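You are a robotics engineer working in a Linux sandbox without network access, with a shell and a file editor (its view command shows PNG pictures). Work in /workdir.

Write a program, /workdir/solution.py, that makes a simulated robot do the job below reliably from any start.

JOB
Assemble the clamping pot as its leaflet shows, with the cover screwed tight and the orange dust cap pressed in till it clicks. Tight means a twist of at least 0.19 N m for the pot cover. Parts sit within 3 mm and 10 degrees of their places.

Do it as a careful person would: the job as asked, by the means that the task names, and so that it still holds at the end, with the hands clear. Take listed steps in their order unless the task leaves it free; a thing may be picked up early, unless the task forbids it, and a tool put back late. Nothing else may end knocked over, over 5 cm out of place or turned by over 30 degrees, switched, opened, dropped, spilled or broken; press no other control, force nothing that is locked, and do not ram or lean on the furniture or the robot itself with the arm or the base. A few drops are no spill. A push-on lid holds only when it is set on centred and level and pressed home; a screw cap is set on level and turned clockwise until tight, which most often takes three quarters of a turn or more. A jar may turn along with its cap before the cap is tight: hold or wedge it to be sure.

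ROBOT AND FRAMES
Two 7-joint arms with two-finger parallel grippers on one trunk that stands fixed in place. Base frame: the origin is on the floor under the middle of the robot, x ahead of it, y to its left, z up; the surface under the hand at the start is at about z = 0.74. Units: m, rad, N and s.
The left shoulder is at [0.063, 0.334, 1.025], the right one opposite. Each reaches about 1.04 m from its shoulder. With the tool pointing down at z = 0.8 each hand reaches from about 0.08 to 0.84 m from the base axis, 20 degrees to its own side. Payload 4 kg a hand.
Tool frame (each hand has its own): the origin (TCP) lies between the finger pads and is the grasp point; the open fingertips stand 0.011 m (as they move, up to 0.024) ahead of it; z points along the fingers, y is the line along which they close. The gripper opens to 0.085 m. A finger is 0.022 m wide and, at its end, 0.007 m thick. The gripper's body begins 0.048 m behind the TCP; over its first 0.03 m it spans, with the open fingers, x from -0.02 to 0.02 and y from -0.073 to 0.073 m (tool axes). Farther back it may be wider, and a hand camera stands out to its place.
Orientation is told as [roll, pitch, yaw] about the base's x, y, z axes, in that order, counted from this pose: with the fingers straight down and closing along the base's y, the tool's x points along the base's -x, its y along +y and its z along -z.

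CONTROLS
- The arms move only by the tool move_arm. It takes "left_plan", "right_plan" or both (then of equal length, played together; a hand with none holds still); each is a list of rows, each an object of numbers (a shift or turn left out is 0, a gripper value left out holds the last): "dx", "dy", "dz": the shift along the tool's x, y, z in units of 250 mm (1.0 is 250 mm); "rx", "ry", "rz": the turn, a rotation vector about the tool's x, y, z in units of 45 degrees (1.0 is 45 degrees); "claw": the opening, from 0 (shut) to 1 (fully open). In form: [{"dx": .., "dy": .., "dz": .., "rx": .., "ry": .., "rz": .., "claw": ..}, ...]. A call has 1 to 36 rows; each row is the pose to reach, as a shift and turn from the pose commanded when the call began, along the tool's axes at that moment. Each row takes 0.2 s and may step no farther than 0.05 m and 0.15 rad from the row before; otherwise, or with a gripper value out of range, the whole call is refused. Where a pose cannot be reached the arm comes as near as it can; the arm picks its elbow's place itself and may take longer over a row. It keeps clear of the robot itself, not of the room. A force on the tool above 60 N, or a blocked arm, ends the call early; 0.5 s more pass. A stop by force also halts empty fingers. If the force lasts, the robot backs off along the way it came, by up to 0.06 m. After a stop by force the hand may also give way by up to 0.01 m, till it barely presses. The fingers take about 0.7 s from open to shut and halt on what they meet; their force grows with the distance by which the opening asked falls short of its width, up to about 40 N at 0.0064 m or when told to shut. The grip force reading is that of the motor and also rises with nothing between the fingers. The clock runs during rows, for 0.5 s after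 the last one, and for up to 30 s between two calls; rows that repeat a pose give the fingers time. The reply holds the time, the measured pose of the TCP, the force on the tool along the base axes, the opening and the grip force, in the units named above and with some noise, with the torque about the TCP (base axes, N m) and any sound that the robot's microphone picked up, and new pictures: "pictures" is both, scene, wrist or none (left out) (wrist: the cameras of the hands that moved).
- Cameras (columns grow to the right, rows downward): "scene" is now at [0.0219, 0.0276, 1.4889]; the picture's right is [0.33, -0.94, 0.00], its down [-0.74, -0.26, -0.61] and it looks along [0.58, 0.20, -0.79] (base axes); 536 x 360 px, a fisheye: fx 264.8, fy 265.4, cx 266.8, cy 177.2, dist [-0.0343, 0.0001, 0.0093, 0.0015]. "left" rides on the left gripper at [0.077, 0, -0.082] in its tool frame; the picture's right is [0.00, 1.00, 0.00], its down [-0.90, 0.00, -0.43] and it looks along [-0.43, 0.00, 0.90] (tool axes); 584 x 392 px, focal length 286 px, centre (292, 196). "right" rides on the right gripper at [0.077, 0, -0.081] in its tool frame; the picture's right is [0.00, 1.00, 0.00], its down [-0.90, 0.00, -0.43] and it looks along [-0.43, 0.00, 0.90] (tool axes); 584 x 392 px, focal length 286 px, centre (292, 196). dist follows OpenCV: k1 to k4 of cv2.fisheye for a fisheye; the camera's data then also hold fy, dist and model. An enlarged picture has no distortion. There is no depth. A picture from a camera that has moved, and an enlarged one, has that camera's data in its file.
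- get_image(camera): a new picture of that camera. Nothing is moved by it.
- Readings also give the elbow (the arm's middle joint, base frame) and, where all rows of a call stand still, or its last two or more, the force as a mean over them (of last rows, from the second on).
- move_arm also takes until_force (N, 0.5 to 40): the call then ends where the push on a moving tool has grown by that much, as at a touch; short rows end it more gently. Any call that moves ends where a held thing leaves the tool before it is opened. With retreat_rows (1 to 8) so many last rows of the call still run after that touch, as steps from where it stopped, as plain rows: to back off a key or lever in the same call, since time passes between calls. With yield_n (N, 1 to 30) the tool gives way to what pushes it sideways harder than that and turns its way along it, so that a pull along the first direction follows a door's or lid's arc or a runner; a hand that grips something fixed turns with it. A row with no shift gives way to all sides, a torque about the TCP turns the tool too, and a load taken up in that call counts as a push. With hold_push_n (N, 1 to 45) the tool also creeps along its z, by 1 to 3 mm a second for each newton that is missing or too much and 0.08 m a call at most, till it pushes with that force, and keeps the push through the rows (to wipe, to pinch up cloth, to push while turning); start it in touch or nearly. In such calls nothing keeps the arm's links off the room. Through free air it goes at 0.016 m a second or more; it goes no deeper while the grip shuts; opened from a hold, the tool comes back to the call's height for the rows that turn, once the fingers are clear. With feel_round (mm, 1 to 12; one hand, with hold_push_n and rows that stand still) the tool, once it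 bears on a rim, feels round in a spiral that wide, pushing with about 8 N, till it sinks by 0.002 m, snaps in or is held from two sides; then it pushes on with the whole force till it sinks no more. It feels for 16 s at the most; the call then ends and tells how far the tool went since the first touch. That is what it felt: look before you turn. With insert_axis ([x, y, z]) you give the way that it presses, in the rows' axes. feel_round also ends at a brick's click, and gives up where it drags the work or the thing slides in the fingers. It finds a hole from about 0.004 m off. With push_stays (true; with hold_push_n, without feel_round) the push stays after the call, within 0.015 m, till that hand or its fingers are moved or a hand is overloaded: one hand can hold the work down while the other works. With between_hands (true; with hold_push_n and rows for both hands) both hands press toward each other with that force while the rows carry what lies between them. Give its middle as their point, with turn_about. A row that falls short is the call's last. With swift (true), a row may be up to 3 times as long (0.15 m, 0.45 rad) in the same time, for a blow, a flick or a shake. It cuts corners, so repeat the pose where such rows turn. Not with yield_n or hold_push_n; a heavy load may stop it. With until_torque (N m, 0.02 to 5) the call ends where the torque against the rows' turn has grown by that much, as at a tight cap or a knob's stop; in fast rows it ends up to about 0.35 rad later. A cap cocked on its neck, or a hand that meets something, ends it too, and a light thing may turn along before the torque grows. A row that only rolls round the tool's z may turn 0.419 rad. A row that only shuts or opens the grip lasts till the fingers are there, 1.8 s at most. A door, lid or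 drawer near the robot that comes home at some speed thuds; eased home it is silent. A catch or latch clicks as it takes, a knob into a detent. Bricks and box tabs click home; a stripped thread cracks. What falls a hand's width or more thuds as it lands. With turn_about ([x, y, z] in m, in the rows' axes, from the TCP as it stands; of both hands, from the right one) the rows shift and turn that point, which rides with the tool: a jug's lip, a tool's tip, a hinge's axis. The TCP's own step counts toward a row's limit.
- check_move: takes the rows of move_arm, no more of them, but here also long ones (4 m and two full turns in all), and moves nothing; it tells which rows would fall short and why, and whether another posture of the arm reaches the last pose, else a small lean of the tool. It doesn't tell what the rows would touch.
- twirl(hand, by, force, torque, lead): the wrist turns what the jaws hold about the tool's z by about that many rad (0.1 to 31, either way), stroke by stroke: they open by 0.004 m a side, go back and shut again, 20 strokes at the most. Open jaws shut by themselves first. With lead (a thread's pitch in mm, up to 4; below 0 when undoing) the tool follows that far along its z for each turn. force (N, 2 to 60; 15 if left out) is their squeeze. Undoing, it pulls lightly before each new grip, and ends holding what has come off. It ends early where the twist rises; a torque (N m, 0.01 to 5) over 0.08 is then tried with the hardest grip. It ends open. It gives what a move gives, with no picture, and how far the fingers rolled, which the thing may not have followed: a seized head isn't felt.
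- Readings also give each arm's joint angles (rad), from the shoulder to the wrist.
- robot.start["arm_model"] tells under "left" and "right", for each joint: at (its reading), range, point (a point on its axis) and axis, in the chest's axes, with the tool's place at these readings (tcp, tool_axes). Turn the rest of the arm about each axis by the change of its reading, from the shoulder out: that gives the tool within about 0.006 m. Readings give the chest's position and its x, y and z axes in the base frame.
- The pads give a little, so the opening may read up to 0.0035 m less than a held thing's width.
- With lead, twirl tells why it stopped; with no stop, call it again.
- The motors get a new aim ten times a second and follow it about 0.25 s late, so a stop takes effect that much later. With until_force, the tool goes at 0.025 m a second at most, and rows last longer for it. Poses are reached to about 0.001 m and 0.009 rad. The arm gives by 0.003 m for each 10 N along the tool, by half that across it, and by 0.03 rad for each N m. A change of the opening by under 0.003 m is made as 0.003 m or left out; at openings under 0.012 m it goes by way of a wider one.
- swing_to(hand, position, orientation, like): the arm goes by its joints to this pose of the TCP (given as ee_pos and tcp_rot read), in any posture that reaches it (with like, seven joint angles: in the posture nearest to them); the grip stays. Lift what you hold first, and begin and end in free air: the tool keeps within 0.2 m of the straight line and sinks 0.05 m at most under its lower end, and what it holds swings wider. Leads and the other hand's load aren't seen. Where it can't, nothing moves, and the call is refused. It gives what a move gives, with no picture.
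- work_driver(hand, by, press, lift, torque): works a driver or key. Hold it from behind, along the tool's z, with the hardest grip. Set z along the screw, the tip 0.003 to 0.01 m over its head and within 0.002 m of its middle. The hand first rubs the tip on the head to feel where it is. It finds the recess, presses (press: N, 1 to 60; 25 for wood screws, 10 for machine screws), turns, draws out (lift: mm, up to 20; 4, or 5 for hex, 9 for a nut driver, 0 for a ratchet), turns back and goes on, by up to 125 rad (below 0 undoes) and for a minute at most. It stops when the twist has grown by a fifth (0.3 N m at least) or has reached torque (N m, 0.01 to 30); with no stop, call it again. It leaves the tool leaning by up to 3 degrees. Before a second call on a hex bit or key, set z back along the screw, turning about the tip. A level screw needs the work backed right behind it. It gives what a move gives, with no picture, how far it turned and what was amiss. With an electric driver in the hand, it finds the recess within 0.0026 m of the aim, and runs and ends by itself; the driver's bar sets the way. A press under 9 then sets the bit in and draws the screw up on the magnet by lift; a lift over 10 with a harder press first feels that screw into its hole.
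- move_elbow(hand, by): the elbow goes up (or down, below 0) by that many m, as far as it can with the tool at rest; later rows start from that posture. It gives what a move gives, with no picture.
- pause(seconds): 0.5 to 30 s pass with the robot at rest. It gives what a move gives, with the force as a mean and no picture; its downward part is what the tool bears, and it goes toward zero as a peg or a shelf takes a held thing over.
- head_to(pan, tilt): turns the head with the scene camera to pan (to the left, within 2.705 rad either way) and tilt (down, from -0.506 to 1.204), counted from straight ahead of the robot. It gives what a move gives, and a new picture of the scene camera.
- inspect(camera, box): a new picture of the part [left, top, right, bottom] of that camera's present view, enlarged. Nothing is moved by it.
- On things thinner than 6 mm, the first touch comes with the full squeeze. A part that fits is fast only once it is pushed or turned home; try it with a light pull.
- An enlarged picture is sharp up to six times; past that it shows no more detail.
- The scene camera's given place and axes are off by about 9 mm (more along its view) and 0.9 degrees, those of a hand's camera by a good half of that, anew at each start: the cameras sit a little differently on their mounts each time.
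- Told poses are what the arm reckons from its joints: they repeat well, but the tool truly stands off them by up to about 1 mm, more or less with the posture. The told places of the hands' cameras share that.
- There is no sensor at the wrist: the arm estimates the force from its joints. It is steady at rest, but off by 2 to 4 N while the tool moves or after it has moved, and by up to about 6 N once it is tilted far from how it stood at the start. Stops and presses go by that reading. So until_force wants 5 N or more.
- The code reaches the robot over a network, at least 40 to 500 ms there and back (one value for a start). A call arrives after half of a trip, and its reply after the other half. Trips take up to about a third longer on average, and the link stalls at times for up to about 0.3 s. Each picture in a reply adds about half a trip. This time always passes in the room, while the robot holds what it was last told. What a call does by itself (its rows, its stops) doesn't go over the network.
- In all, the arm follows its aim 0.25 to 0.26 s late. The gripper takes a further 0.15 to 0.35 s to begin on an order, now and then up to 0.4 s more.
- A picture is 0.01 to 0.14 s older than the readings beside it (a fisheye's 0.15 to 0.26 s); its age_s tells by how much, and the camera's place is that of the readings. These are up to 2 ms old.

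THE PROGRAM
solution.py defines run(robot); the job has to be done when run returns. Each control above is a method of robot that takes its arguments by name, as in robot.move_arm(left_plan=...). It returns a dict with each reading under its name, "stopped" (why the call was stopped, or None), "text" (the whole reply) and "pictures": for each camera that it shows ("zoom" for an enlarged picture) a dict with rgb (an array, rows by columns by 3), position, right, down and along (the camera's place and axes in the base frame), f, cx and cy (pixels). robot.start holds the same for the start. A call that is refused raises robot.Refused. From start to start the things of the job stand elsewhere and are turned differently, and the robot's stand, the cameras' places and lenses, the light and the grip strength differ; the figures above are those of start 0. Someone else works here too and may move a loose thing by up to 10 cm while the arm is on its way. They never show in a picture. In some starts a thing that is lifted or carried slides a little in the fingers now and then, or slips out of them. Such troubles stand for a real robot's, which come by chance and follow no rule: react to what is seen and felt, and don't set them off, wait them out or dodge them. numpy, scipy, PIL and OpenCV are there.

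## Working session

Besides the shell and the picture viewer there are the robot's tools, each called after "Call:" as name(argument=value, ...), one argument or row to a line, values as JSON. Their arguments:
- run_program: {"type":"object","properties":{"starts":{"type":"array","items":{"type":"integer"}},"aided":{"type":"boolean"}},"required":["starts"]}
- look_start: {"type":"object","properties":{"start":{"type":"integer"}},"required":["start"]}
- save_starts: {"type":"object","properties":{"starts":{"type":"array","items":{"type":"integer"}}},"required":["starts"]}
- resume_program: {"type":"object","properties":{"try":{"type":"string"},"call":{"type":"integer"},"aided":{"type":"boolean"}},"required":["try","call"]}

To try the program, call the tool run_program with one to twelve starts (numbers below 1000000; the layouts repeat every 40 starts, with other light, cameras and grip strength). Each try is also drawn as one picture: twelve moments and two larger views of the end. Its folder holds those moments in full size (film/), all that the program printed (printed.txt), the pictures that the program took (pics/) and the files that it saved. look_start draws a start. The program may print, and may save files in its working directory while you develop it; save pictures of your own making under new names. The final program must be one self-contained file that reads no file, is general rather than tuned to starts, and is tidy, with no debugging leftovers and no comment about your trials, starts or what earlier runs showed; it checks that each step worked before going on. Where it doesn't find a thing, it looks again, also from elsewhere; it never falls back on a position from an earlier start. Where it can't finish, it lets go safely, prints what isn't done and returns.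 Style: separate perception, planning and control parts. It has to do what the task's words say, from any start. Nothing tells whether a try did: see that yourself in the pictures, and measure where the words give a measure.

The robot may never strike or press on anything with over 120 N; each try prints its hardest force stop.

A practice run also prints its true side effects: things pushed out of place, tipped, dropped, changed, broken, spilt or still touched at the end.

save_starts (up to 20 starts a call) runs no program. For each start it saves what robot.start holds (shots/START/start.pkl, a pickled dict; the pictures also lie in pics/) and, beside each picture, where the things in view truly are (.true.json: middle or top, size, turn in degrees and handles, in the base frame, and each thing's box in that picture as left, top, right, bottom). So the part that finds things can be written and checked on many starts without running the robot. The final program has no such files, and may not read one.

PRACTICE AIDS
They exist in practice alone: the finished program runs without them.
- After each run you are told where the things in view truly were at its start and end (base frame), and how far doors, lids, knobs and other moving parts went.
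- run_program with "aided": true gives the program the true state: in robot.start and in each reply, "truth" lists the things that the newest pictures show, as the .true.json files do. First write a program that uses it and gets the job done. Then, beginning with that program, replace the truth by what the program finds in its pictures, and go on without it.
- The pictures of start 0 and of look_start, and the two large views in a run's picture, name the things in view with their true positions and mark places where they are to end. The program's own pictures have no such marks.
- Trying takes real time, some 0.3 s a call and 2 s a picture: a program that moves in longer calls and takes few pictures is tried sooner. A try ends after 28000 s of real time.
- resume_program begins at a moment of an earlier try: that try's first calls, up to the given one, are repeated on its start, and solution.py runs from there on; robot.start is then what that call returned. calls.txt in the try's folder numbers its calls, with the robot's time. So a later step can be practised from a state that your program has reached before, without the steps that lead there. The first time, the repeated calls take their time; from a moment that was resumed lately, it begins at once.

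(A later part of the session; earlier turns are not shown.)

```bash
cd /workdir && cat src/40_control.py; cat dev/wrap.py; cat src/15_kit.py
```

```text
# ======================================================================================
# Control: one arm with its gripper and camera
# ======================================================================================


class Setback(Exception):
    """A step went wrong in a way that allows another try."""


class Cramped(Setback):
    """An arm didn't get to a pose."""


class Unfinished(Exception):
    """The job can't be brought to its end."""


class Arm:
    """Moves an arm in the bench's coordinates, which differ from its own by a small offset."""

    def __init__(self, robot, side):
        self.robot, self.side, self.reading = robot, side, robot.start
        self.sign = 1.0 if side == "left" else -1.0
        self.offset, self.skew, self.gains = np.zeros(3), Pose(), np.ones(3)
        self.aim, self.parked, self.heard = self.pose, False, ""
        chest = Pose(robot.start["chest position"], np.transpose(robot.start["chest axes"]))
        self.reach = Reach(chest.apply(robot.start["arm_model"][side]["point"][1]))
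        self.lens = View(robot.start["pictures"][side])
        self.mount = self.pose.inverse() @ self.lens.camera
        rest = self.reach.shoulder + [0.27, 0.23 * self.sign, 0.0]
        self.rest = Pose(rest, attitude(self.reach.azimuth(rest) + np.pi))

    def read(self, name):
        return self.reading[f"{self.side}_{name}"]

    @property
    def pose(self):
        axes = Rotation.from_euler("xyz", self.read("tcp_rot")).as_matrix() @ POINTING_DOWN
        return Pose(self.read("ee_pos") - self.offset, axes)

    @property
    def width(self):
        return self.read("width")

    def call(self, control, **arguments):
        """Runs one of the robot's controls and keeps its readings."""
        try:
            self.reading, self.parked = getattr(self.robot, control)(**arguments), False
        except self.robot.Refused as refusal:
            raise Setback(f"{control} was refused: {refusal}") from refusal
        self.heard += self.reading.get("heard", "")
        return self.reading["stopped"]

    def play(self, poses, width=None, **options):
        """Takes the tool through poses, one a row. Returns why it was stopped, or None."""
        while poses:
            rows = []
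            for pose in poses[:36]:
                step = self.aim.inverse() @ pose
                spin = Rotation.from_matrix(step.R).as_rotvec()
                if np.linalg.norm(spin) > 2.9:
                    break
                row = dict(zip(("dx", "dy", "dz", "rx", "ry", "rz"), np.r_[step.p / 0.25, spin / (np.pi / 4)].tolist()))
                rows.append(row if width is None else {**row, "claw": float(min(width / FULL_OPENING, 1.0))})
            stopped = self.call("move_arm", **{f"{self.side}_plan": rows}, **options)
            self.aim, poses = poses[len(rows) - 1], poses[len(rows) :]
            if stopped:
                self.aim = self.pose
                if "left the tool" in stopped:
                    raise Setback("the part slipped out of the fingers")
                return stopped
            astray = np.linalg.norm(self.aim.p - self.pose.p) > 0.012 or angle_between(self.aim.R, self.pose.R) > 0.06
            if astray and not options:
                self.reach.barred = self.reach.barred[-2:] + [self.reach.wrist(self.aim)]
                self.aim = self.pose
                raise Cramped(f"the {self.side} arm fell short")
        return None

    def follow(self, poses, width=None):
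        """Goes through free air from pose to pose and comes to rest at the last."""
        stopped = self.play(poses + poses[-1:] * 2, width)
        if stopped:
            raise Setback(f"the {self.side} arm was {stopped}")
        self.aim = self.pose

    def go(self, goal, step=0.01, width=None):
        self.follow(between(self.reach, self.aim, goal, step), width)

    def home_in(self, goal):
        """Makes up for what is left between the tool and a goal close by."""
        for _ in range(3):
            apart = np.linalg.norm(self.pose.apply([0, 0, 0.03]) - goal.apply([0, 0, 0.03]))
            if apart < 0.3 * MM and angle_between(self.pose.R, goal.R) < 0.01:
                break
            self.go(goal)

    def feel_to(self, z, step, force):
        """Takes the tool straight down or up to a height, unless a force holds it. Returns whether one does."""
        line = self.aim
        for _ in range(4):
            before = self.aim.p[2]
            if not self.play(between(self.reach, self.aim, line.at_height(z), step), until_force=force):
                return False
            self.aim = line.at_height(self.pose.p[2])
            if abs(before - self.aim.p[2]) < 0.4 * MM:
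                break
        return True

    def set_fingers(self, width):
        """Opens or shuts the fingers where they are, without pressing up or down."""
        self.play([self.aim.at_height(self.pose.p[2])] * 3, width)

    def twirl(self, by, torque):
        """Turns a threaded part until the twist rises to a torque. Returns how far, or None if it doesn't rise."""
        rolled, per_call, lead = 0.0, float(np.clip(by, -12, 12)), float(np.sign(by)) * THREAD_PITCH_MM
        while rolled < abs(by):
            stopped = self.call("twirl", hand=self.side, by=per_call, force=30, torque=torque, lead=lead)
            self.aim = self.pose
            rolled += max(abs(self.reading["fingers rolled"]), 2.0)
            if stopped:
                return rolled if "torque asked for" in stopped else None
        return None

    def rise(self, by, step=0.01):
        self.go(self.aim.raised(by), step)

    def park(self):
        """Brings the empty hand to rest beside the robot, with the arm in its plain posture."""
        joints = [-self.sign * self.reach.azimuth(self.rest.p), 0.0, 0.0, 2.0, 0.0, 1.1, 0.0]
        orientation = Rotation.from_matrix(self.rest.R @ POINTING_DOWN).as_euler("xyz")
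        position = self.rest.p + self.offset
        self.call("swing_to", hand=self.side, position=position.tolist(), orientation=orientation.tolist(), like=joints)
        self.aim, self.parked = self.pose, True

    def look(self, point, field):
        """An enlarged picture that spans `field` across at a point."""
        seen = (self.pose @ self.mount @ self.skew).local(point)
        half = np.clip(field / 2 * self.lens.focal[0] / seen[2], self.lens.size[0] / 12, self.lens.size[0] / 2)
        half = half * self.lens.size / self.lens.size[0]
        middle = np.clip(self.lens.pixels(seen), half, self.lens.size - half)
        box = np.r_[middle - half, middle + half].astype(int).tolist()
        view = View(self.robot.inspect(camera=self.side, box=box)["pictures"]["zoom"], self.gains)
        view.camera = (view.camera @ self.skew).shifted(-self.offset)
        return view


# ---- development logging
import builtins as _b, pickle as _pk, traceback as _tb, time as _time
_LOG=open('log.txt','w'); _VIEWS=[]; _STATE={'job':None,'n':0,'set':[]}
def _say(*a):
    j=_STATE['job']; t=max(x.reading['clock'] for x in j.arms) if j else 0
    _b.print('%6.1f #%d'%(t,_STATE['n']),*a,file=_LOG,flush=True)
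def print(*a):
    _say('>>',*a)
    if not str(a[0]).startswith('Done'): _STATE['set'].append(str(a[0])[:110])
def _r(x,n=1): return np.round(np.array(x,float)*1000,n).tolist()
def _ps(p,rel=True):
    b=_STATE['job'].bench.base.p if rel else 0
    return '%s t%.0f y%.0f'%(_r(p.p-b),np.degrees(p.tilt),np.degrees(p.yaw))
def _hook(owner,name,after):
    f=getattr(owner,name) if owner else globals()[name]
    def g(*a,**k):
        r=f(*a,**k)
        try: after(r,*a,**k)
        except Exception: _say('LOGFAIL',_tb.format_exc())
        return r
    setattr(owner,name,g) if owner else globals().__setitem__(name,g)
class _Robot:
    def __init__(s,r): s.r=r; s.start=r.start; s.Refused=r.Refused
    def __getattr__(s,n):
        def g(**k):
            _STATE['n']+=1; o=getattr(s.r,n)(**k)
            if n=='inspect': _STATE['truth']=o.get('truth')
            h=[l for l in o['text'].split('\n') if l.startswith(('heard','fingers rolled')) or 'since the first' in l]
            if h or (o.get('stopped') and 'force on the tool changed' not in o['stopped']): _say('   ',n,(o.get('stopped') or '')[:110],h,o.get('heard',''))
            return o
        return g
def _look(v,arm,point,field):
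    _VIEWS.append(dict(n=_STATE['n'],jpg=cv2.imencode('.png',v.rgb.clip(0,255).astype(np.uint8))[1],cam=(v.camera.p,v.camera.R),focal=v.focal,middle=v.middle,side=arm.side,tool=(arm.pose.p,arm.pose.R),width=arm.width,truth=_STATE.get('truth'),items=[])); v.rec=_VIEWS[-1]
_NAMES={SPRING:'die spring',PISTON:'pot piston',CAGE:'ball cage',BALL:'steel ball',COVER:'pot cover',CAP:'dust cap'}
def _true(v,part,pose):
    T=v.rec['truth'] or []; c=[t for t in T if t['name']==_NAMES[part]]
    if not c or 'B' not in _STATE: return ''
    off=np.r_[(_STATE['B']-_STATE['job'].bench.base.p)[:2],0]; t=min(c,key=lambda t:np.linalg.norm(t['centre']-pose.p))
    return 'ERR%s tilt%s'%(_r(pose.p+off-t['centre']),t['tilt'])
def _item(v,part,pose): v.rec['items'].append((part.name,pose.p,pose.R))
_hook(Arm,'look',_look)
def _upd(r,bench,v,level=0):
    for s in r: _item(v,s.part,s.pose)
    _say('  see',' '.join('%s%s%s q%.1f'%(s.part.name[:3],_r(s.pose.p-bench.base.p,0 if len(r)>5 else 1),'t%.0f'%np.degrees(s.pose.tilt) if s.pose.tilt>.05 else '',s.quality) for s in r).replace('.0,',',').replace('.0]',']').replace(', ',','))
_hook(Bench,'update',_upd)
_hook(None,'calibrate',lambda r,V,P:_say('cal',len(V),_r(r[0].p),_r(Rotation.from_matrix(r[0].R).as_rotvec()),_ps(r[1],0),'yaw %.4f q%.2f'%(r[1].yaw,r[2])))
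def _meas(r,a,b,bench,seen): _item(b,r.part,r.pose); _say('  measure',r.part.name,_ps(r.pose),'d',_r(r.pose.p-seen.pose.p),'q%.2f'%r.quality,_true(b,r.part,r.pose))
_hook(None,'measure',_meas)
def _slip(v,part,tool,held):
    T=v.rec['truth'] or []; c=[t for t in T if t['name']==_NAMES[part]]; v.rec['held']=(part.name,held.p,held.R)
    if not c or 'B' not in _STATE: return ''
    off=np.r_[(_STATE['B']-_STATE['job'].bench.base.p)[:2],0]; p=(tool@held).p; t=min(c,key=lambda t:np.linalg.norm(t['centre']-p))
    return 'TRUEd%s'%_r(tool.local(t['centre']-off)-held.p)
def _hand(r,v,part,tool,held): _item(v,part,tool@r[0]); _say('  inhand d',_r(r[0].p-held.p),'rot %.1f'%np.degrees(angle_between(r[0].R,held.R)),'q%.2f'%r[1],_true(v,part,tool@r[0]),_slip(v,part,tool,held))
_hook(None,'measure_in_hand',_hand)
_hook(None,'find_tucked_ball',lambda r,v,b,p:_say('  tucked',r and (_ps(r.pose),round(r.quality,2),_true(v,BALL,r.pose))))
_hook(None,'find_clutter',lambda r,v,b,s:r and _say('  clutter',[round(float(x.aside(s.pose.p))*1000) for x in r]))
_hook(Job,'close_in',lambda m,*a:_say('MOVE',m.seen.part.name,m.arm.side,'final' if m.final else 'aside','merit %.1f open %.0f'%(m.merit,m.opening*1000),'pick',_ps(m.pick),'place',_ps(m.place)))
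_hook(Arm,'feel_to',lambda r,arm,z,step,force:_say('  feel',r,'dz %.1f'%((arm.pose.p[2]-z)*1000),'dxy',_r((arm.pose.p-arm.aim.p)[:2]),'F',np.round(arm.read('ft_force')).tolist()))
_hook(Arm,'home_in',lambda r,arm,g:np.linalg.norm(arm.pose.p-g.p)>.0004 and _say('  home',_r(arm.pose.p-g.p),'%.3f'%angle_between(arm.pose.R,g.R)))
_hook(Arm,'set_fingers',lambda r,arm,w:_say('  fingers %.1f -> %.1f'%(w*1000,arm.width*1000)))
_hook(Arm,'park',lambda r,arm:_say('park',arm.side,np.round(arm.read('joint angles'),2).tolist()))
_hook(Job,'empty_seats',lambda r,*a:_say('  empty',len(r)))
_hook(Job,'prepare',lambda r,j:_say('board yaw %.4f'%j.bench.base.yaw,'offset',_r(j.arms[1].offset)))
_hook(None,'height_over',lambda r,v,part,seat:_say('  height',r and round(r*1000,1),_true(v,part,seat)))
_init=Job.__init__
def _ini(s,r): _init(s,r); _STATE['job']=s
Job.__init__=_ini
_Set=Setback.__init__
def _seti(s,*a):
    _Set(s,*a); j=_STATE['job']; _say('   !',a[0],'q',np.round(j.arm.read('joint angles'),2).tolist(),'at',_r(j.arm.pose.p,0))
Setback.__init__=_seti
_run=run
def run(robot):
    for t in robot.start.get('truth',[]):
        if t['name']=='clamping pot base': _STATE['B']=np.array(t['centre'])
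    try: _run(_Robot(robot))
    except Exception: _say(_tb.format_exc()); _STATE['set'].append('CRASH '+_tb.format_exc()[-300:])
    _pk.dump(_VIEWS,open('views.pkl','wb')); _say('end cpu %.0f'%_time.process_time())
    _b.print('; '.join(_STATE['set'])[-500:] or 'clean')
# ======================================================================================
# The kit: shapes and measures
# ======================================================================================

MM = 0.001
TABLE_TOP = 0.740
BOARD_TOP = TABLE_TOP + 8 * MM
LEAFLET_WIDTH, LEAFLET_HEIGHT = 0.43, 0.265


class Prism(NamedTuple):
    """An upright box with rounded corners; with no half sides it is a cylinder."""

    low: float
    high: float
    radius: float = 0.0
    half: tuple = (0.0, 0.0)
    at: tuple = (0.0, 0.0)
    yaw: float = 0.0

    def aside(self, points):
        """Signed distance of points from the prism as seen from above."""
        x, y = points[..., 0] - self.at[0], points[..., 1] - self.at[1]
        cos, sin = np.cos(self.yaw), np.sin(self.yaw)
        u, v = abs(cos * x + sin * y) - self.half[0], abs(cos * y - sin * x) - self.half[1]
        outside = np.hypot(np.maximum(u, 0), np.maximum(v, 0))
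        return outside + np.minimum(np.maximum(u, v), 0) - self.radius

    def holds(self, points, depth):
        z = points[..., 2]
        return (self.aside(points) < -depth) & (z > self.low + depth) & (z < self.high - depth)

    def placed(self, pose):
        """An upright prism round this one, once it is moved to the pose (exact if that is level)."""
        ends = pose.apply([[*self.at, self.low], [*self.at, self.high]])
        sag = self.radius * np.sin(pose.tilt)
        heights = ends[:, 2].min() - sag, ends[:, 2].max() + sag
        middle = tuple(ends[:, :2].mean(0))
        if pose.tilt < 0.01:
            return Prism(*heights, self.radius, self.half, middle, self.yaw + pose.yaw)
        rounding = self.radius * np.cos(pose.tilt)
        half = gap(*ends) / 2, self.radius - rounding
        return Prism(*heights, rounding, half, middle, bearing(pose.axis))


def cylinder(radius, low, high, at=(0, 0)):
    """A cylinder from measures in mm."""
    return Prism(low * MM, high * MM, radius * MM, at=(at[0] * MM, at[1] * MM))


def box(half, low, high, at=(0, 0)):
    """A box from measures in mm."""
    return Prism(low * MM, high * MM, 0.0, (half[0] * MM, half[1] * MM), (at[0] * MM, at[1] * MM))


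def circle(radius, z, at=(0, 0)):
    """Points and tangents along a circular edge, from measures in mm."""
    angles = np.linspace(0, 2 * np.pi, 24 + int(1.4 * radius), endpoint=False)
    outward = np.stack([np.cos(angles), np.sin(angles), 0 * angles], axis=1)
    return np.stack([(radius * outward + [*at, z]) * MM, np.cross(UP, outward)])


def rectangle(half, z, at=(0, 0), per_side=16):
    """Points and tangents along the edges of a level rectangle, from measures in mm."""
    corners = np.array([(1, 1, 0), (-1, 1, 0), (-1, -1, 0), (1, -1, 0)]) * [*half, 0] + [*at, z]
    sides = [np.linspace(corners[k - 1], corners[k], per_side, endpoint=False) * MM for k in range(4)]
    return np.hstack([np.stack([side, unit(np.gradient(side, axis=0))]) for side in sides])


class Shape:
    """A solid body, the hollows in it, and the sharp edges that a camera can find on it."""

    def __init__(self, body, edges, hollows=()):
        self.body, self.edges, self.hollows = body, np.hstack(edges), hollows

    def edges_from(self, eye, up):
        return self.edges

    def outline(self, pose, eye):
        """Points and tangents of the edges that can be seen from `eye`, in the shape's axes."""
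        eye = pose.local(eye)
        edges = self.edges_from(eye, UP @ pose.R)
        steps = np.array([1, 2, 4, 7, 10, 14, 19, 25, 35]) * MM
        sight = edges[0] + steps[:, None, None] * unit(eye - edges[0])
        hidden = np.any([prism.holds(sight, 0.15 * MM) for prism in self.body], axis=(0, 1))
        return edges[:, ~hidden]


class Part(Shape):
    """A loose, round part. Its origin is its middle and its z axis is its axis.

    `grip` is its width where it is held (mm). `tips` gives the heights (mm) at which the
    fingertips may stand on it, each with a cost for how poorly they then hold.
    """

    def __init__(self, name, body, edges, grip, tips, hollows=()):
        super().__init__(body, edges, hollows)
        self.name, self.grip, self.tips = name, grip * MM, tips
        self.radius = max(prism.radius for prism in body)
        self.half_height = max(prism.high for prism in body)
        self.small = self.radius < 10 * MM
        self.ledge = max((prism.high for prism in body if prism.radius > self.grip / 2 + MM), default=-self.half_height)
        self.rims = [np.vstack([circle(prism.radius / MM, z / MM)[0] for z in prism[:2]]) for prism in body]
        self.surface = np.vstack(self.rims)

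    def stance(self, axes):
        """The height of the middle over a level support, for the part turned like this."""
        return -float((self.surface @ axes[2]).min())


class Ball(Part):
    """A mirror ball. Its edges are its contour and the image of the horizon on it."""

    def edges_from(self, eye, up):
        sight = unit(eye)
        ring = self.edges[0] / self.radius
        contour = ring @ turn(arc_between(UP, sight)).T
        horizon = unit(sight + ring @ turn(arc_between(UP, up)).T - 0.15 * up)
        loops = [np.stack([loop, np.roll(loop, 1, 0) - np.roll(loop, -1, 0)]) for loop in (contour, horizon)]
        return np.hstack(loops) * self.radius

    def outline(self, pose, eye):
        return self.edges_from(pose.local(eye), UP @ pose.R)


CORNERS = np.array([(1, 1), (-1, 1), (-1, -1), (1, -1)])
SPRING_POCKETS = 15 * CORNERS
BALL_POCKETS = [20.1 * heading(k * 2 * np.pi / 3)[:2] for k in range(3)]
PINS = 44 * CORNERS[1::2]
RACKS = [((17, 87.5), (45, 212.5)), ((13, 65), (-5, 215)), ((20, 20), (-85, -150))]

# The base and the board share their origin: the middle of the base's underside.
BASE = Shape(
    body=[box((55, 55), 0, 11.5), cylinder(33, 11, 21), cylinder(31.4, 11, 22), cylinder(7.5, 22, 46.5),
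          cylinder(6, 22, 48)],
    edges=[rectangle((55, 55), 0.3), rectangle((55.1, 55.1), 11.2), circle(31.4, 22.2), circle(6, 48),
           *(circle(7, 21.9, at) for at in SPRING_POCKETS), *(circle(3, 11.4, at) for at in PINS)],
    hollows=[cylinder(7, 13, 22, at) for at in SPRING_POCKETS],
)
BOARD_SLAB = box((149, 339), -8, 0, (-30, 0))
BOARD = Shape(
    body=[BOARD_SLAB, *(box(half, 0, 12, at) for half, at in RACKS)],
    edges=[rectangle(half, 11.9, at) for half, at in RACKS],
    hollows=[*(cylinder(7, 4, 12, (45, 145 + 45 * k)) for k in range(4)),
             *(cylinder(6, 8, 12, (-5, 170 + 45 * k)) for k in range(3)), cylinder(10.6, 4, 12, (-85, -150))],
)

SPRING = Part(
    "spring", [cylinder(6, -11, 11)],
    [circle(5.95, 9.5), circle(5.95, -9.5), circle(5.2, 11), circle(5.2, -11)],
    grip=12, tips={2.5: 0, 4.5: 1.5, 6.5: 4},
)
PISTON = Part(
    "piston", [cylinder(28.3, -8.5, 2.4), cylinder(11.2, 2, 7.5), cylinder(10.2, 2, 8.5)],
    [circle(28.35, 2.5), circle(8.25, 8.5), circle(10.25, 8.6), circle(11.3, 3)],
    grip=56, tips={-6: 0, -4: 1.2, -2.5: 3},
)
CAGE = Part(
    "cage", [cylinder(28.8, -5.5, 4.9), cylinder(28.3, -5.5, 5.5)],
    [circle(28.4, 5.5), circle(11.9, 5.5), *(circle(6.8, 5.5, at) for at in BALL_POCKETS)],
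    grip=58, tips={-3: 0, -0.5: 1.2, 1.5: 3}, hollows=[cylinder(6.8, -1.5, 5.5, at) for at in BALL_POCKETS],
)
BALL = Ball("ball", [cylinder(6, -6, 6)], [circle(6, 0)], grip=12, tips={-3: 0, -4.5: 1})
COVER = Part(
    "cover", [cylinder(38, -35, 19), cylinder(36, -35, 21), cylinder(24.9, 21, 35)],
    [circle(10.2, 35.2), circle(24.9, 35.2), circle(36.1, 21.2), circle(38.1, 18.8)],
    grip=51.5, tips={23.5: 0, 26: 1.5},
)
CAP = Part(
    "dust cap", [cylinder(8.7, -11.5, 0), cylinder(10, -9.7, 11.5), cylinder(11, -1, 10.5), cylinder(15, -3, -0.5)],
    [circle(10, 12), circle(11, 10.5), circle(15, -0.4), circle(15.15, -2.8), circle(10, -9.7)],
    grip=22, tips={2: 0, 4: 1.5},
)
# The angles from upright at which a part rests once it has fallen over.
FALLEN_TILTS = {SPRING: [np.radians(90)], CAP: [np.radians(53), np.radians(110)]}

# Where the middles of the parts belong (m): in the base's axes, the balls in the cage's.
SPRING_SEATS = [Pose(np.r_[at, 24] * MM) for at in SPRING_POCKETS]
PISTON_SEAT = Pose([0, 0, 43.5 * MM])
CAGE_SEAT = Pose([0, 0, 51.5 * MM])
BALL_SEATS = [Pose(np.r_[at, 4.5] * MM) for at in BALL_POCKETS]
COVER_SET_ON = Pose([0, 0, 52 * MM])
COVER_SEAT = Pose([0, 0, 47 * MM])
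CAP_SET_IN = Pose([0, 0, 87 * MM])
CAP_SEAT = Pose([0, 0, 85.5 * MM])
THREAD_PITCH_MM = 1.5
```

```bash
cd /workdir && cat src/30_planning.py
```

```text
# ======================================================================================
# Planning: reach, clearance, grips and ways
# ======================================================================================

UPPER_ARM, FOREARM, WRIST_TO_TCP = 0.4208, 0.3143, 0.3095
FULL_OPENING = 0.085
FINGER_HALF_WIDTH = 11 * MM


class Reach:
    """What one arm can do with its elbow up. `barred` lists places to which its wrist didn't get."""

    def __init__(self, shoulder):
        self.shoulder, self.barred = shoulder, []

    def wrist(self, tool):
        """Where the wrist is, counted from the shoulder."""
        return tool.p - WRIST_TO_TCP * tool.axis - self.shoulder

    def azimuth(self, point):
        return bearing(point - self.shoulder)

    def posture(self, tool):
        """Distance from shoulder to wrist, and the three wrist angles, for a pose of the tool."""
        span = self.wrist(tool)
        stretch = float(np.linalg.norm(span))
        droop = np.arccos(np.clip((stretch**2 + FOREARM**2 - UPPER_ARM**2) / (2 * stretch * FOREARM), -1, 1))
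        slope = np.arcsin(span[2] / stretch) - droop
        forearm = np.cos(slope) * heading(bearing(span)) + np.sin(slope) * UP
        hinge, level = unit(cross(forearm, tool.axis)), heading(bearing(span) + np.pi / 2)
        swivel = np.arctan2(cross(level, hinge) @ forearm, level @ hinge)
        roll = np.arctan2(cross(hinge, tool.R[:, 1]) @ tool.axis, -tool.R[:, 1] @ hinge)
        return stretch, swivel, np.arccos(np.clip(forearm @ tool.axis, -1, 1)), roll

    def strain(self, tool, headroom=0.07):
        """How awkward it is to hold a pose and to rise from it; infinite where that can't be done."""
        _, swivel, bend, roll = self.posture(tool)
        wrist = self.wrist(tool)
        stretch, across = np.linalg.norm(wrist + UP * headroom), -bearing(wrist) * np.sign(self.shoulder[1])
        placed_well = np.hypot(*wrist[:2]) > 0.28 and stretch < 0.722 and across < 1.3
        turned_well = 0.35 < bend < 1.85 and abs(roll) < 2.55 and abs(swivel) < 1.9
        if not (placed_well and turned_well) or any(np.linalg.norm(wrist - place) < 0.04 for place in self.barred):
            return np.inf
        return 20 * max(stretch - 0.68, 0) + 4 * max(across - 1.1, 0) + 0.12 * roll**2 + 0.3 * swivel**2


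def tip_ahead(width):
    """How far the fingertips stand ahead of the TCP at an opening."""
    return np.sqrt(0.05715**2 - (width / 2 - 0.0055) ** 2) - 0.0326


# Cross sections of a finger (mm): distance from its tip, thickness, half width.
FINGER = [(0, 7.2, 11), (2.5, 7.4, 11), (5, 7.8, 11), (7.5, 10.5, 11), (10, 13.5, 11), (14, 15.5, 11),
          (20, 16.5, 11), (28, 18, 12), (38, 22, 13), (48, 32, 14), (58, 34, 20)]
# Cross sections of the body, the wrist and the camera (mm, tool axes): half sides, z and middle.
HAND_BODY = [((20, 73), -48, (0, 0)), ((40, 73), -78, (0, 0)), ((42, 48), -120, (0, 0)), ((47, 47), -170, (0, 0)),
             ((50, 50), -230, (0, 0)), ((65, 65), -310, (0, 0)), ((22, 28), -74, (80, 0)), ((26, 28), -112, (86, 0))]


@cache
def hand_points(opening, grip):
    """Points on the hand, in the tool's axes, as it closes from `opening` to `grip`."""
    sections = [rectangle(half, z, at, 7)[0] for half, z, at in HAND_BODY]
    for back, thickness, half_width in FINGER:
        for side in (-1, 1):
            at = 0, side * (opening / MM + thickness) / 2
            sections.append(rectangle((half_width, thickness / 2), tip_ahead(grip) / MM - back, at, 4)[0])
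    return np.vstack(sections)


def clearance(solids, tools, points, enough):
    """For each pose of the tool, the room (up to `enough`) round points that ride with it.

    All that lies under a solid counts as solid, so a pose with room can be reached from straight
    above. Room above a solid counts double, as heights are known best and felt for.
    """
    world = np.array([tool.apply(points) for tool in tools])
    room = np.minimum(2 * (world[..., 2].min(1) - TABLE_TOP), enough)
    lowest, middle = world[..., 2].min(0), world.mean((0, 1))
    spread = np.linalg.norm((world - middle)[..., :2], axis=-1).max(0)
    for solid in solids:
        near = world[:, (lowest < solid.high + enough) & (spread + enough > solid.aside(middle))]
        if near.size:
            aside, above = solid.aside(near), 2 * (near[..., 2] - solid.high)
            apart = np.hypot(np.maximum(aside, 0), np.maximum(above, 0)) + np.minimum(np.maximum(aside, above), 0)
            room = np.minimum(room, apart.min(1))
    return room


class Grip(NamedTuple):
    """A way to hold a part: the poses of the tool that give it, and what speaks against it."""

    cost: float
    opening: float
    tools: list


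class Move(NamedTuple):
    """One arm takes a part at `pick` and lets it go at `goal`, with the tool at `place`.

    With no `opening`, the shut fingers push the part there instead.
    `replan` gives the same errand anew for that arm, once the part has been measured better.
    """

    merit: float
    arm: "Arm"
    seen: Sighting
    opening: float
    pick: Pose
    place: Pose
    goal: Pose
    replan: Callable
    final: bool = False


YAWS = np.arange(36) * np.pi / 18
PITCHES = np.arange(-5, 6) * 0.15
LEAST_ROOM = 0.7 * MM
STEEP_PITCH = np.radians(60)
LOW_SIGHT = np.radians(66)


def openings(part):
    """Openings before a grip, with their costs."""
    margins = [(0, 10), (1.0, 6), (2.0, 4)] if part.small else [(0, 15), (1.2, 8)]
    return [(cost, part.grip + margin * MM) for cost, margin in margins]


def grips_from_above(seen):
    """Grips across a part whose axis points more or less up, cheapest first."""
    part, pose = seen.part, seen.pose
    upright = Pose(pose.p, turn(arc_between(UP, pose.axis * np.sign(pose.axis[2]))))
    yaws = YAWS if seen.way_in is None else bearing(seen.way_in) + np.array([0, np.pi])
    asides = (0, 3, -3, 6, -6, 8, -8, 10, -10) if part.small else (0,)
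    priced = []
    for (cost, opening), (tips, shallow), pitch, aside in product(openings(part), part.tips.items(), PITCHES, asides):
        lowest_corner = tips * MM - (FINGER_HALF_WIDTH - aside * MM * np.sign(pitch)) * abs(np.sin(pitch))
        off_middle = abs((-tips if part is BALL else 4) * np.sin(pitch) - aside)
        deep_enough = part is not BALL or -tips * np.cos(pitch) > 2.4
        if lowest_corner > part.ledge + 0.4 * MM and off_middle < 8.2 and deep_enough:
            priced.append((cost + shallow + 5 * abs(pitch) + 0.2 * off_middle, opening, tips, pitch, aside))
    for cost, opening, tips, pitch, aside in sorted(priced):
        back = Pose([aside * MM, 0, -tip_ahead(part.grip)])
        yield Grip(cost, opening, [upright @ Pose(UP * tips * MM, attitude(yaw, pitch)) @ back for yaw in yaws])


def grips_of_lying(seen):
    """Grips straight down on a lying spring, cheapest first."""
    yaws = bearing(seen.pose.axis) + np.array([0, np.pi])
    choices = product(openings(SPRING), (-3, -1), (0, 0.2, -0.2, 0.4, -0.4), (0, 5, -5, 10, -10))
    priced = [(cost + 0.6 * (tips + 3) + 5 * abs(pitch) + 0.15 * abs(aside), opening, tips, pitch, aside)
              for (cost, opening), tips, pitch, aside in choices]
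    for cost, opening, tips, pitch, aside in sorted(priced):
        back = Pose([aside * MM, 0, -tip_ahead(SPRING.grip)])
        yield Grip(cost, opening, [Pose(seen.pose.p + UP * tips * MM, attitude(yaw, pitch)) @ back for yaw in yaws])


def grips_to_raise(seen):
    """Slanting grips on one end of a lying spring, from which the hand can stand it on the other."""
    corner = Pose([FINGER_HALF_WIDTH, 0, -tip_ahead(SPRING.grip)])
    yaws = bearing(seen.pose.axis) + np.array([0, np.pi])
    tools = [Pose(seen.pose.p + 5 * MM * heading(yaw) - 4.3 * MM * UP, attitude(yaw, STEEP_PITCH)) for yaw in yaws]
    yield Grip(0.0, SPRING.grip + 10 * MM, [tool @ corner for tool in tools])


def grips_on_head(seen):
    """Slanting grips on a fallen dust cap, with one corner of the fingertips close to its flange."""
    axes, yaw = turn(arc_between(UP, seen.pose.axis)), bearing(seen.pose.axis)
    pads = [Pose([side * (FINGER_HALF_WIDTH - 4.2 * MM), 0, 4.2 * MM - tip_ahead(CAP.grip)]) for side in (-1, 1)]
    for slant, height in [(0.5, 7), (0.75, 7), (1.0, 7), (1.25, 7), (1.55, 7), (1.85, 8.5)]:
        head, leans = seen.pose.apply(UP * height * MM), [attitude(yaw, -slant), attitude(yaw + np.pi, slant)]
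        yield Grip(slant, CAP.grip + 15 * MM, [Pose(head, axes @ lean) @ pad for lean, pad in zip(leans, pads)])


# For a fallen part: the grips that stand it up, and those that lay it down elsewhere.
FALLEN_GRIPS = {SPRING: (grips_to_raise, grips_of_lying), CAP: (grips_on_head, grips_on_head)}


def goal_poses(seen, pick, target):
    """The poses that a part gripped at `pick` may take at a target, turned about the vertical."""
    axis = seen.pose.axis
    if target.tilt > np.pi / 4:
        swung = turn(UP * (bearing(target.axis) - bearing(axis))) @ seen.pose.R
        axes = turn(arc_between(swung[:, 2], target.axis)) @ swung
        return [Pose(target.p, turn(UP * yaw) @ axes) for yaw in ((0, np.pi) if seen.part is SPRING else (0,))]
    if seen.part is SPRING and axis @ pick.axis > 0:
        axis = -axis
    axes = turn(arc_between(axis, target.axis)) @ seen.pose.R
    if seen.part is CAGE:
        return [Pose(target.p, turn(UP * yaw) @ target.R) for yaw in YAWS[::12]]
    return [Pose(target.p, turn(UP * yaw) @ axes) for yaw in YAWS]


def approach_effort(bench, arm, tool):
    """The cost of bringing an arm to a grip; one like a grip that has missed costs more."""
    alike = sum(gap(tool.p, miss.p) < 0.02 and abs(tool.R[:, 1] @ miss.R[:, 1]) > 0.8 for miss in bench.misses)
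    return 0.25 * angle_between(arm.aim.R, tool.R) + 0.8 * arm.parked + 3 * alike


def plan_transfer(bench, arms, seen, target, grips):
    """The best move that takes a part to a target with one of these grips, or None."""
    solids, part, best = bench.solids(without=seen), seen.part, None
    if seen.way_in is not None:
        solids += placed(solids, Pose(seen.way_in))

    def rate(arm, tools, points, enough, effort):
        merits = np.array([-arm.reach.strain(tool) - effort(tool) for tool in tools])
        able = np.flatnonzero(np.isfinite(merits))
        if len(able):
            room = clearance(solids, [tools[k] for k in able], points, enough)
            merits[able] += np.where(room < LEAST_ROOM, -np.inf, (room - enough) / MM)
        return merits

    arms = [arm for arm in arms if max(gap(arm.reach.shoulder, p) for p in (seen.pose.p, target.p)) < 0.92]
    for grip in grips(seen):
        if best and best.merit > -grip.cost - 0.5:
            break
        points = hand_points(grip.opening, part.grip)
        for arm in arms:
            picks = rate(arm, grip.tools, points, 4 * MM, lambda tool: approach_effort(bench, arm, tool))
            for k in np.argsort(-picks)[: 8 if part is CAGE else 1]:
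                if not np.isfinite(picks[k]):
                    break
                pick = grip.tools[k]
                goals, hold = goal_poses(seen, pick, target), seen.pose.inverse() @ pick
                parting = hand_points(parting_width(part), part.grip)
                places = rate(arm, [goal @ hold for goal in goals], parting, 3 * MM,
                              lambda tool: 0.1 * angle_between(pick.R, tool.R))
                merit, goal = picks[k] + places.max() - grip.cost, goals[places.argmax()]
                if np.isfinite(merit) and (best is None or merit > best.merit):
                    replan = partial(plan_transfer, bench, [arm], seen, target, grips)
                    best = Move(merit, arm, seen, grip.opening, pick, goal @ hold, goal, replan)
    return best


def parting_width(part):
    """How far the fingers open to let a part go."""
    return part.grip + (6 if part.small else 10) * MM


def free_spots(bench, arms, seen):
    """Places on the board with room round them and in reach of both arms, best first."""
    x, y = np.meshgrid(np.arange(-0.15, 0.1, 0.02), np.arange(-0.28, 0.29, 0.02))
    spots = bench.base.apply(np.stack([x.ravel(), y.ravel(), 0 * x.ravel()], axis=1))
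    slab, *solids = bench.solids(without=seen)
    room = np.min([-slab.aside(spots) + 0.01] + [solid.aside(spots) for solid in solids], axis=0) - seen.part.radius
    far = np.max([np.linalg.norm((spots - arm.reach.shoulder)[:, :2], axis=1) for arm in arms], axis=0)
    carried = np.linalg.norm(spots - seen.pose.p, axis=1)
    merits, chosen = np.minimum(room, 0.05) - 0.4 * np.maximum(far - 0.67, 0) - 0.02 * carried, []
    for k in np.argsort(-merits):
        if len(chosen) < 6 and room[k] > 0.012 and all(gap(spots[k], spot) > 0.05 for spot in chosen):
            chosen.append(spots[k])
    return chosen


def plan_set_aside(bench, arms, seen, grips, seat=None):
    """A move that stands a part on a free spot, from which one more can take it to a given seat."""
    for spot in free_spots(bench, arms, seen):
        move = plan_transfer(bench, arms, seen, Pose(spot + UP * seen.part.half_height), grips)
        if move and (seat is None or plan_onward(bench, arms, seen, move.goal, seat)):
            return move
    return None


def plan_put_down(bench, arm, held):
    """Where a held part can be put down safely, standing or lying as it is nearest to."""
    pose = held.pose
    axes = pose.R if held.lies else turn(arc_between(pose.axis * np.sign(pose.axis[2]), UP)) @ pose.R
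    return Pose(free_spots(bench, [arm], held)[0] + UP * held.part.stance(axes), axes)


def plan_onward(bench, arms, seen, pose, seat):
    """The move to the seat that would follow once a part stands at `pose`."""
    there = Sighting(seen.part, pose)
    return plan_transfer(bench.with_moved(seen, there), arms, there, seat, grips_from_above)


def plan_raising(bench, arms, seen, seat):
    """A move that stands a fallen part up, or first lays it where and how that can be done."""
    part, (to_raise, to_lay) = seen.part, FALLEN_GRIPS[seen.part]
    if part is CAP or (abs(seen.pose.p[2] - SPRING.radius - BOARD_TOP) < 2 * MM and seen.pose.tilt > 1.5):
        move = plan_set_aside(bench, arms, seen, to_raise, seat)
        if move and move.merit > -6:
            return move
    for spot in free_spots(bench, arms, seen):
        options = []
        for yaw in YAWS[:18:2] if part is SPRING else YAWS[::3]:
            axes = tipped(FALLEN_TILTS[part][0], yaw)
            there = Sighting(part, Pose(spot + UP * part.stance(axes), axes))
            raising = plan_set_aside(bench.with_moved(seen, there), arms, there, to_raise)
            if raising and raising.merit > -5:
                options.append((raising.merit, there.pose))
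        for _, pose in sorted(options, key=lambda option: -option[0]):
            move = plan_transfer(bench, arms, seen, pose, to_lay)
            if move:
                return move
    return None


def lanes_into_the_open(bench, seen):
    """Straight lanes, as rows of points, along which a small part can roll to where it has room."""
    level = bench.support(seen.pose.p, seen.part)
    walls = [solid for solid in bench.solids(without=seen) if solid.high > level + 2 * MM]
    for yaw in bench.base.yaw + YAWS:
        lane = seen.pose.p + np.arange(0, 0.14, 5 * MM)[:, None] * heading(yaw)
        room = np.min([wall.aside(lane) for wall in walls], axis=0) - seen.part.radius
        end = np.argmax(room > 0.016)
        if end and room[:end].min() > -1.5 * MM and bench.support(lane[end], seen.part) == level:
            yield lane[: end + 1]


def plan_push(bench, arms, seen):
    """A move that pushes a small part that is hemmed in out into the open, or None."""
    solids, options, best = bench.solids(without=seen), [], None
    leading_corner = Pose([FINGER_HALF_WIDTH, 0, tip_ahead(0.0)])
    for lane, arm, lean in product(lanes_into_the_open(bench, seen), arms, (0, 0.2, 0.4)):
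        yaw = bearing(lane[-1] - lane[0])
        for aside, tips in product(range(-4, 5), (-3, -1, 1)):
            behind = turn(UP * yaw) @ [-seen.part.half_height - (5 + 10 * lean) * MM, aside * MM, tips * MM]
            hand = Pose(behind, attitude(yaw + np.pi, -lean)) @ leading_corner.inverse()
            first, last = hand.shifted(lane[0]), hand.shifted(lane[-1])
            cost = max(map(arm.reach.strain, (first, last))) + approach_effort(bench, arm, first)
            options.append((cost + 4 * lean + 0.1 * (len(lane) + abs(aside) + tips), arm, hand, lane))
    for cost, arm, hand, lane in sorted(options, key=lambda option: option[0]):
        if np.isinf(cost) or best and best.merit > -cost:
            break
        tools = [hand.shifted(point) for point in lane]
        room = clearance(solids, tools, hand_points(0.0, 0.0), 2.5 * MM).min()
        merit = (room - 2.5 * MM) / MM - cost
        if room > LEAST_ROOM and (best is None or merit > best.merit):
            replan = partial(plan_push, bench, [arm], seen)
            best = Move(merit, arm, seen, 0.0, tools[0], tools[-1], Pose(lane[-1], seen.pose.R), replan)
    return best


def plan_next_move(bench, arms, seen, seat):
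    """The next move on a part's way to its seat; that may be to clear another part off it."""
    riders = bench.riders(seen)
    if not riders:
        if seen.lies:
            move = plan_raising(bench, arms, seen, seat)
        else:
            move = plan_transfer(bench, arms, seen, seat, grips_from_above)
            if move is None or move.merit < -5:
                relay = plan_set_aside(bench, arms, seen, grips_from_above, seat)
                if relay and (move is None or relay.merit > move.merit + 2):
                    return relay
            move = move and move._replace(final=True)
        if (seen.part is BALL or seen.part.small and seen.lies) and (move is None or move.merit < -9):
            move = plan_push(bench, arms, seen) or move
        if move:
            return move
    for other in riders or bench.neighbours(seen):
        if other.lies:
            move = plan_raising(bench, arms, other, None)
        else:
            move = plan_set_aside(bench, arms, other, grips_from_above)
        if move:
            return move
    return None


def tool_for(goal, tool, held, part):
    """The pose of the tool nearest in attitude to `tool` that brings a held part to its goal."""
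    axes = turn(arc_between(tool.R @ held.axis, goal.axis)) @ tool.R
    if part is CAGE:
        axes = turn(UP * wrap(goal.yaw - bearing(axes @ held.R[:, 0]), 2 * np.pi / 3)) @ axes
    return Pose(goal.p - axes @ held.p, axes)


def plan_view(arm, solids, point, distance, yaw, slant, pitch):
    """A pose of the tool from which its camera sees a point, `slant` short of the tool's axis, or None.

    The tool leans where the point is far or near, and keeps farther off where things are in the way.
    """
    points = hand_points(FULL_OPENING, FULL_OPENING)
    for farther, lean in product((0, 0.03, 0.06), sorted(np.arange(-8, 13) * 0.06, key=abs)):
        axes = turn(-lean * heading(arm.reach.azimuth(point) + np.pi / 2)) @ attitude(yaw, pitch)
        sight = axes @ [-np.sin(slant), 0, np.cos(slant)]
        tool = Pose(point - (distance + farther) * sight - axes @ arm.mount.p, axes)
        if np.isfinite(arm.reach.strain(tool, 0.02)) and clearance(solids, [tool], points, 0.02)[0] > 0.015:
            return tool
    return None


def plan_low_view(arms, solids, point, yaw):
    """An arm and a pose of its tool from which its camera sees a point from low down, looking towards `yaw`."""
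    points, options = hand_points(FULL_OPENING, FULL_OPENING), []
    sight = np.sin(LOW_SIGHT) * heading(yaw) - np.cos(LOW_SIGHT) * UP
    for arm, lean, aside, twist in product(arms, np.arange(0.2, 1.1, 0.15), (-0.8, -0.4, 0, 0.4, 0.8), YAWS[::2]):
        axes = turn(-lean * heading(yaw + aside + np.pi / 2)) @ attitude(twist)
        column, row = arm.lens.pixels(sight @ axes @ arm.mount.R) / arm.lens.size
        if 0.17 < column < 0.83 and 0.17 < row < 0.45:
            for distance in (0.22, 0.26, 0.3, 0.35):
                tool = Pose(point - distance * sight - axes @ arm.mount.p, axes)
                options.append((arm.reach.strain(tool) + 10 * distance + 0.5 * arm.parked, arm, tool))
    for cost, arm, tool in sorted(options, key=lambda option: option[0]):
        if np.isfinite(cost) and clearance(solids, [tool], points, 0.02)[0] > 0.015:
            return arm, tool
    return None


def raised_clear(solids, tool, points, room, least):
    """The pose straight above `tool`, by `least` or more, at which the points have this much room."""
    above = [tool.raised(rise) for rise in np.arange(least, 0.15, 2 * MM)]
    clear = clearance(solids, above, points, room) >= room
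    return above[np.argmax(clear)] if clear.any() else above[0]


def between(reach, start, goal, step):
    """Poses from start to goal at most `step` apart, turning the way round that the wrist allows."""
    (lean, yaw), (lean_to, yaw_to) = lean_and_yaw(start.R), lean_and_yaw(goal.R)

    def line(spin):
        swing = abs(spin) + np.linalg.norm(lean_to - lean)
        count = int(np.ceil(max(np.linalg.norm(goal.p - start.p) / step, swing / 0.14, 1)))
        return [
            Pose((1 - k) * start.p + k * goal.p, turn((1 - k) * lean + k * lean_to) @ attitude(yaw + k * spin))
            for k in np.arange(1, count + 1) / count
        ]

    spin = wrap(yaw_to - yaw)
    roll = np.unwrap([reach.posture(pose)[3] for pose in [start] + line(spin)])[-1]
    return line(spin + wrap(roll) - roll)


def least_heights(solids, tools, points, aside, above):
    """For each pose of the tool, the lowest height at which points that ride with it pass over all solids."""
    world = np.array([tool.apply(points) for tool in tools])
    ground = np.full(world.shape[:2], TABLE_TOP)
    for solid in solids:
        ground = np.maximum(ground, np.where(solid.aside(world) < aside, solid.high, 0))
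    return np.array([tool.p[2] for tool in tools]) + (ground + above - world[..., 2]).max(1)


def plan_route(reach, solids, start, goal, points, step, above):
    """Poses along a low way from start to goal, on which the points stay well above all solids.

    The way bends towards the robot where it would else have to climb.
    """
    options = []
    for bend in (0, 0.06, 0.12, 0.18):
        corners = [start, start.shifted([-bend, 0, 0]), goal.shifted([-bend, 0, 0]), goal] if bend else [start, goal]
        way = [start] + [pose for a, b in zip(corners, corners[1:]) for pose in between(reach, a, b, step)]
        needed = np.maximum(least_heights(solids, way, points, 0.01 + step / 2, above), min(start.p[2], goal.p[2]))
        climb = max(needed.max() - max(start.p[2], goal.p[2]) - 0.04, 0)
        needed[[0, -1]] = np.maximum(needed[[0, -1]], [start.p[2], goal.p[2]])
        rows = np.arange(len(way))
        heights = (needed - 0.7 * step * abs(rows - rows[:, None])).max(1)
        options.append((climb + bend / 10, [pose.at_height(z) for pose, z in zip(way, heights)]))
        if not climb:
            break
    way = min(options, key=lambda option: option[0])[1]
    return between(reach, start, way[0], step / 2) + way + between(reach, way[-1], goal, step / 2)
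```

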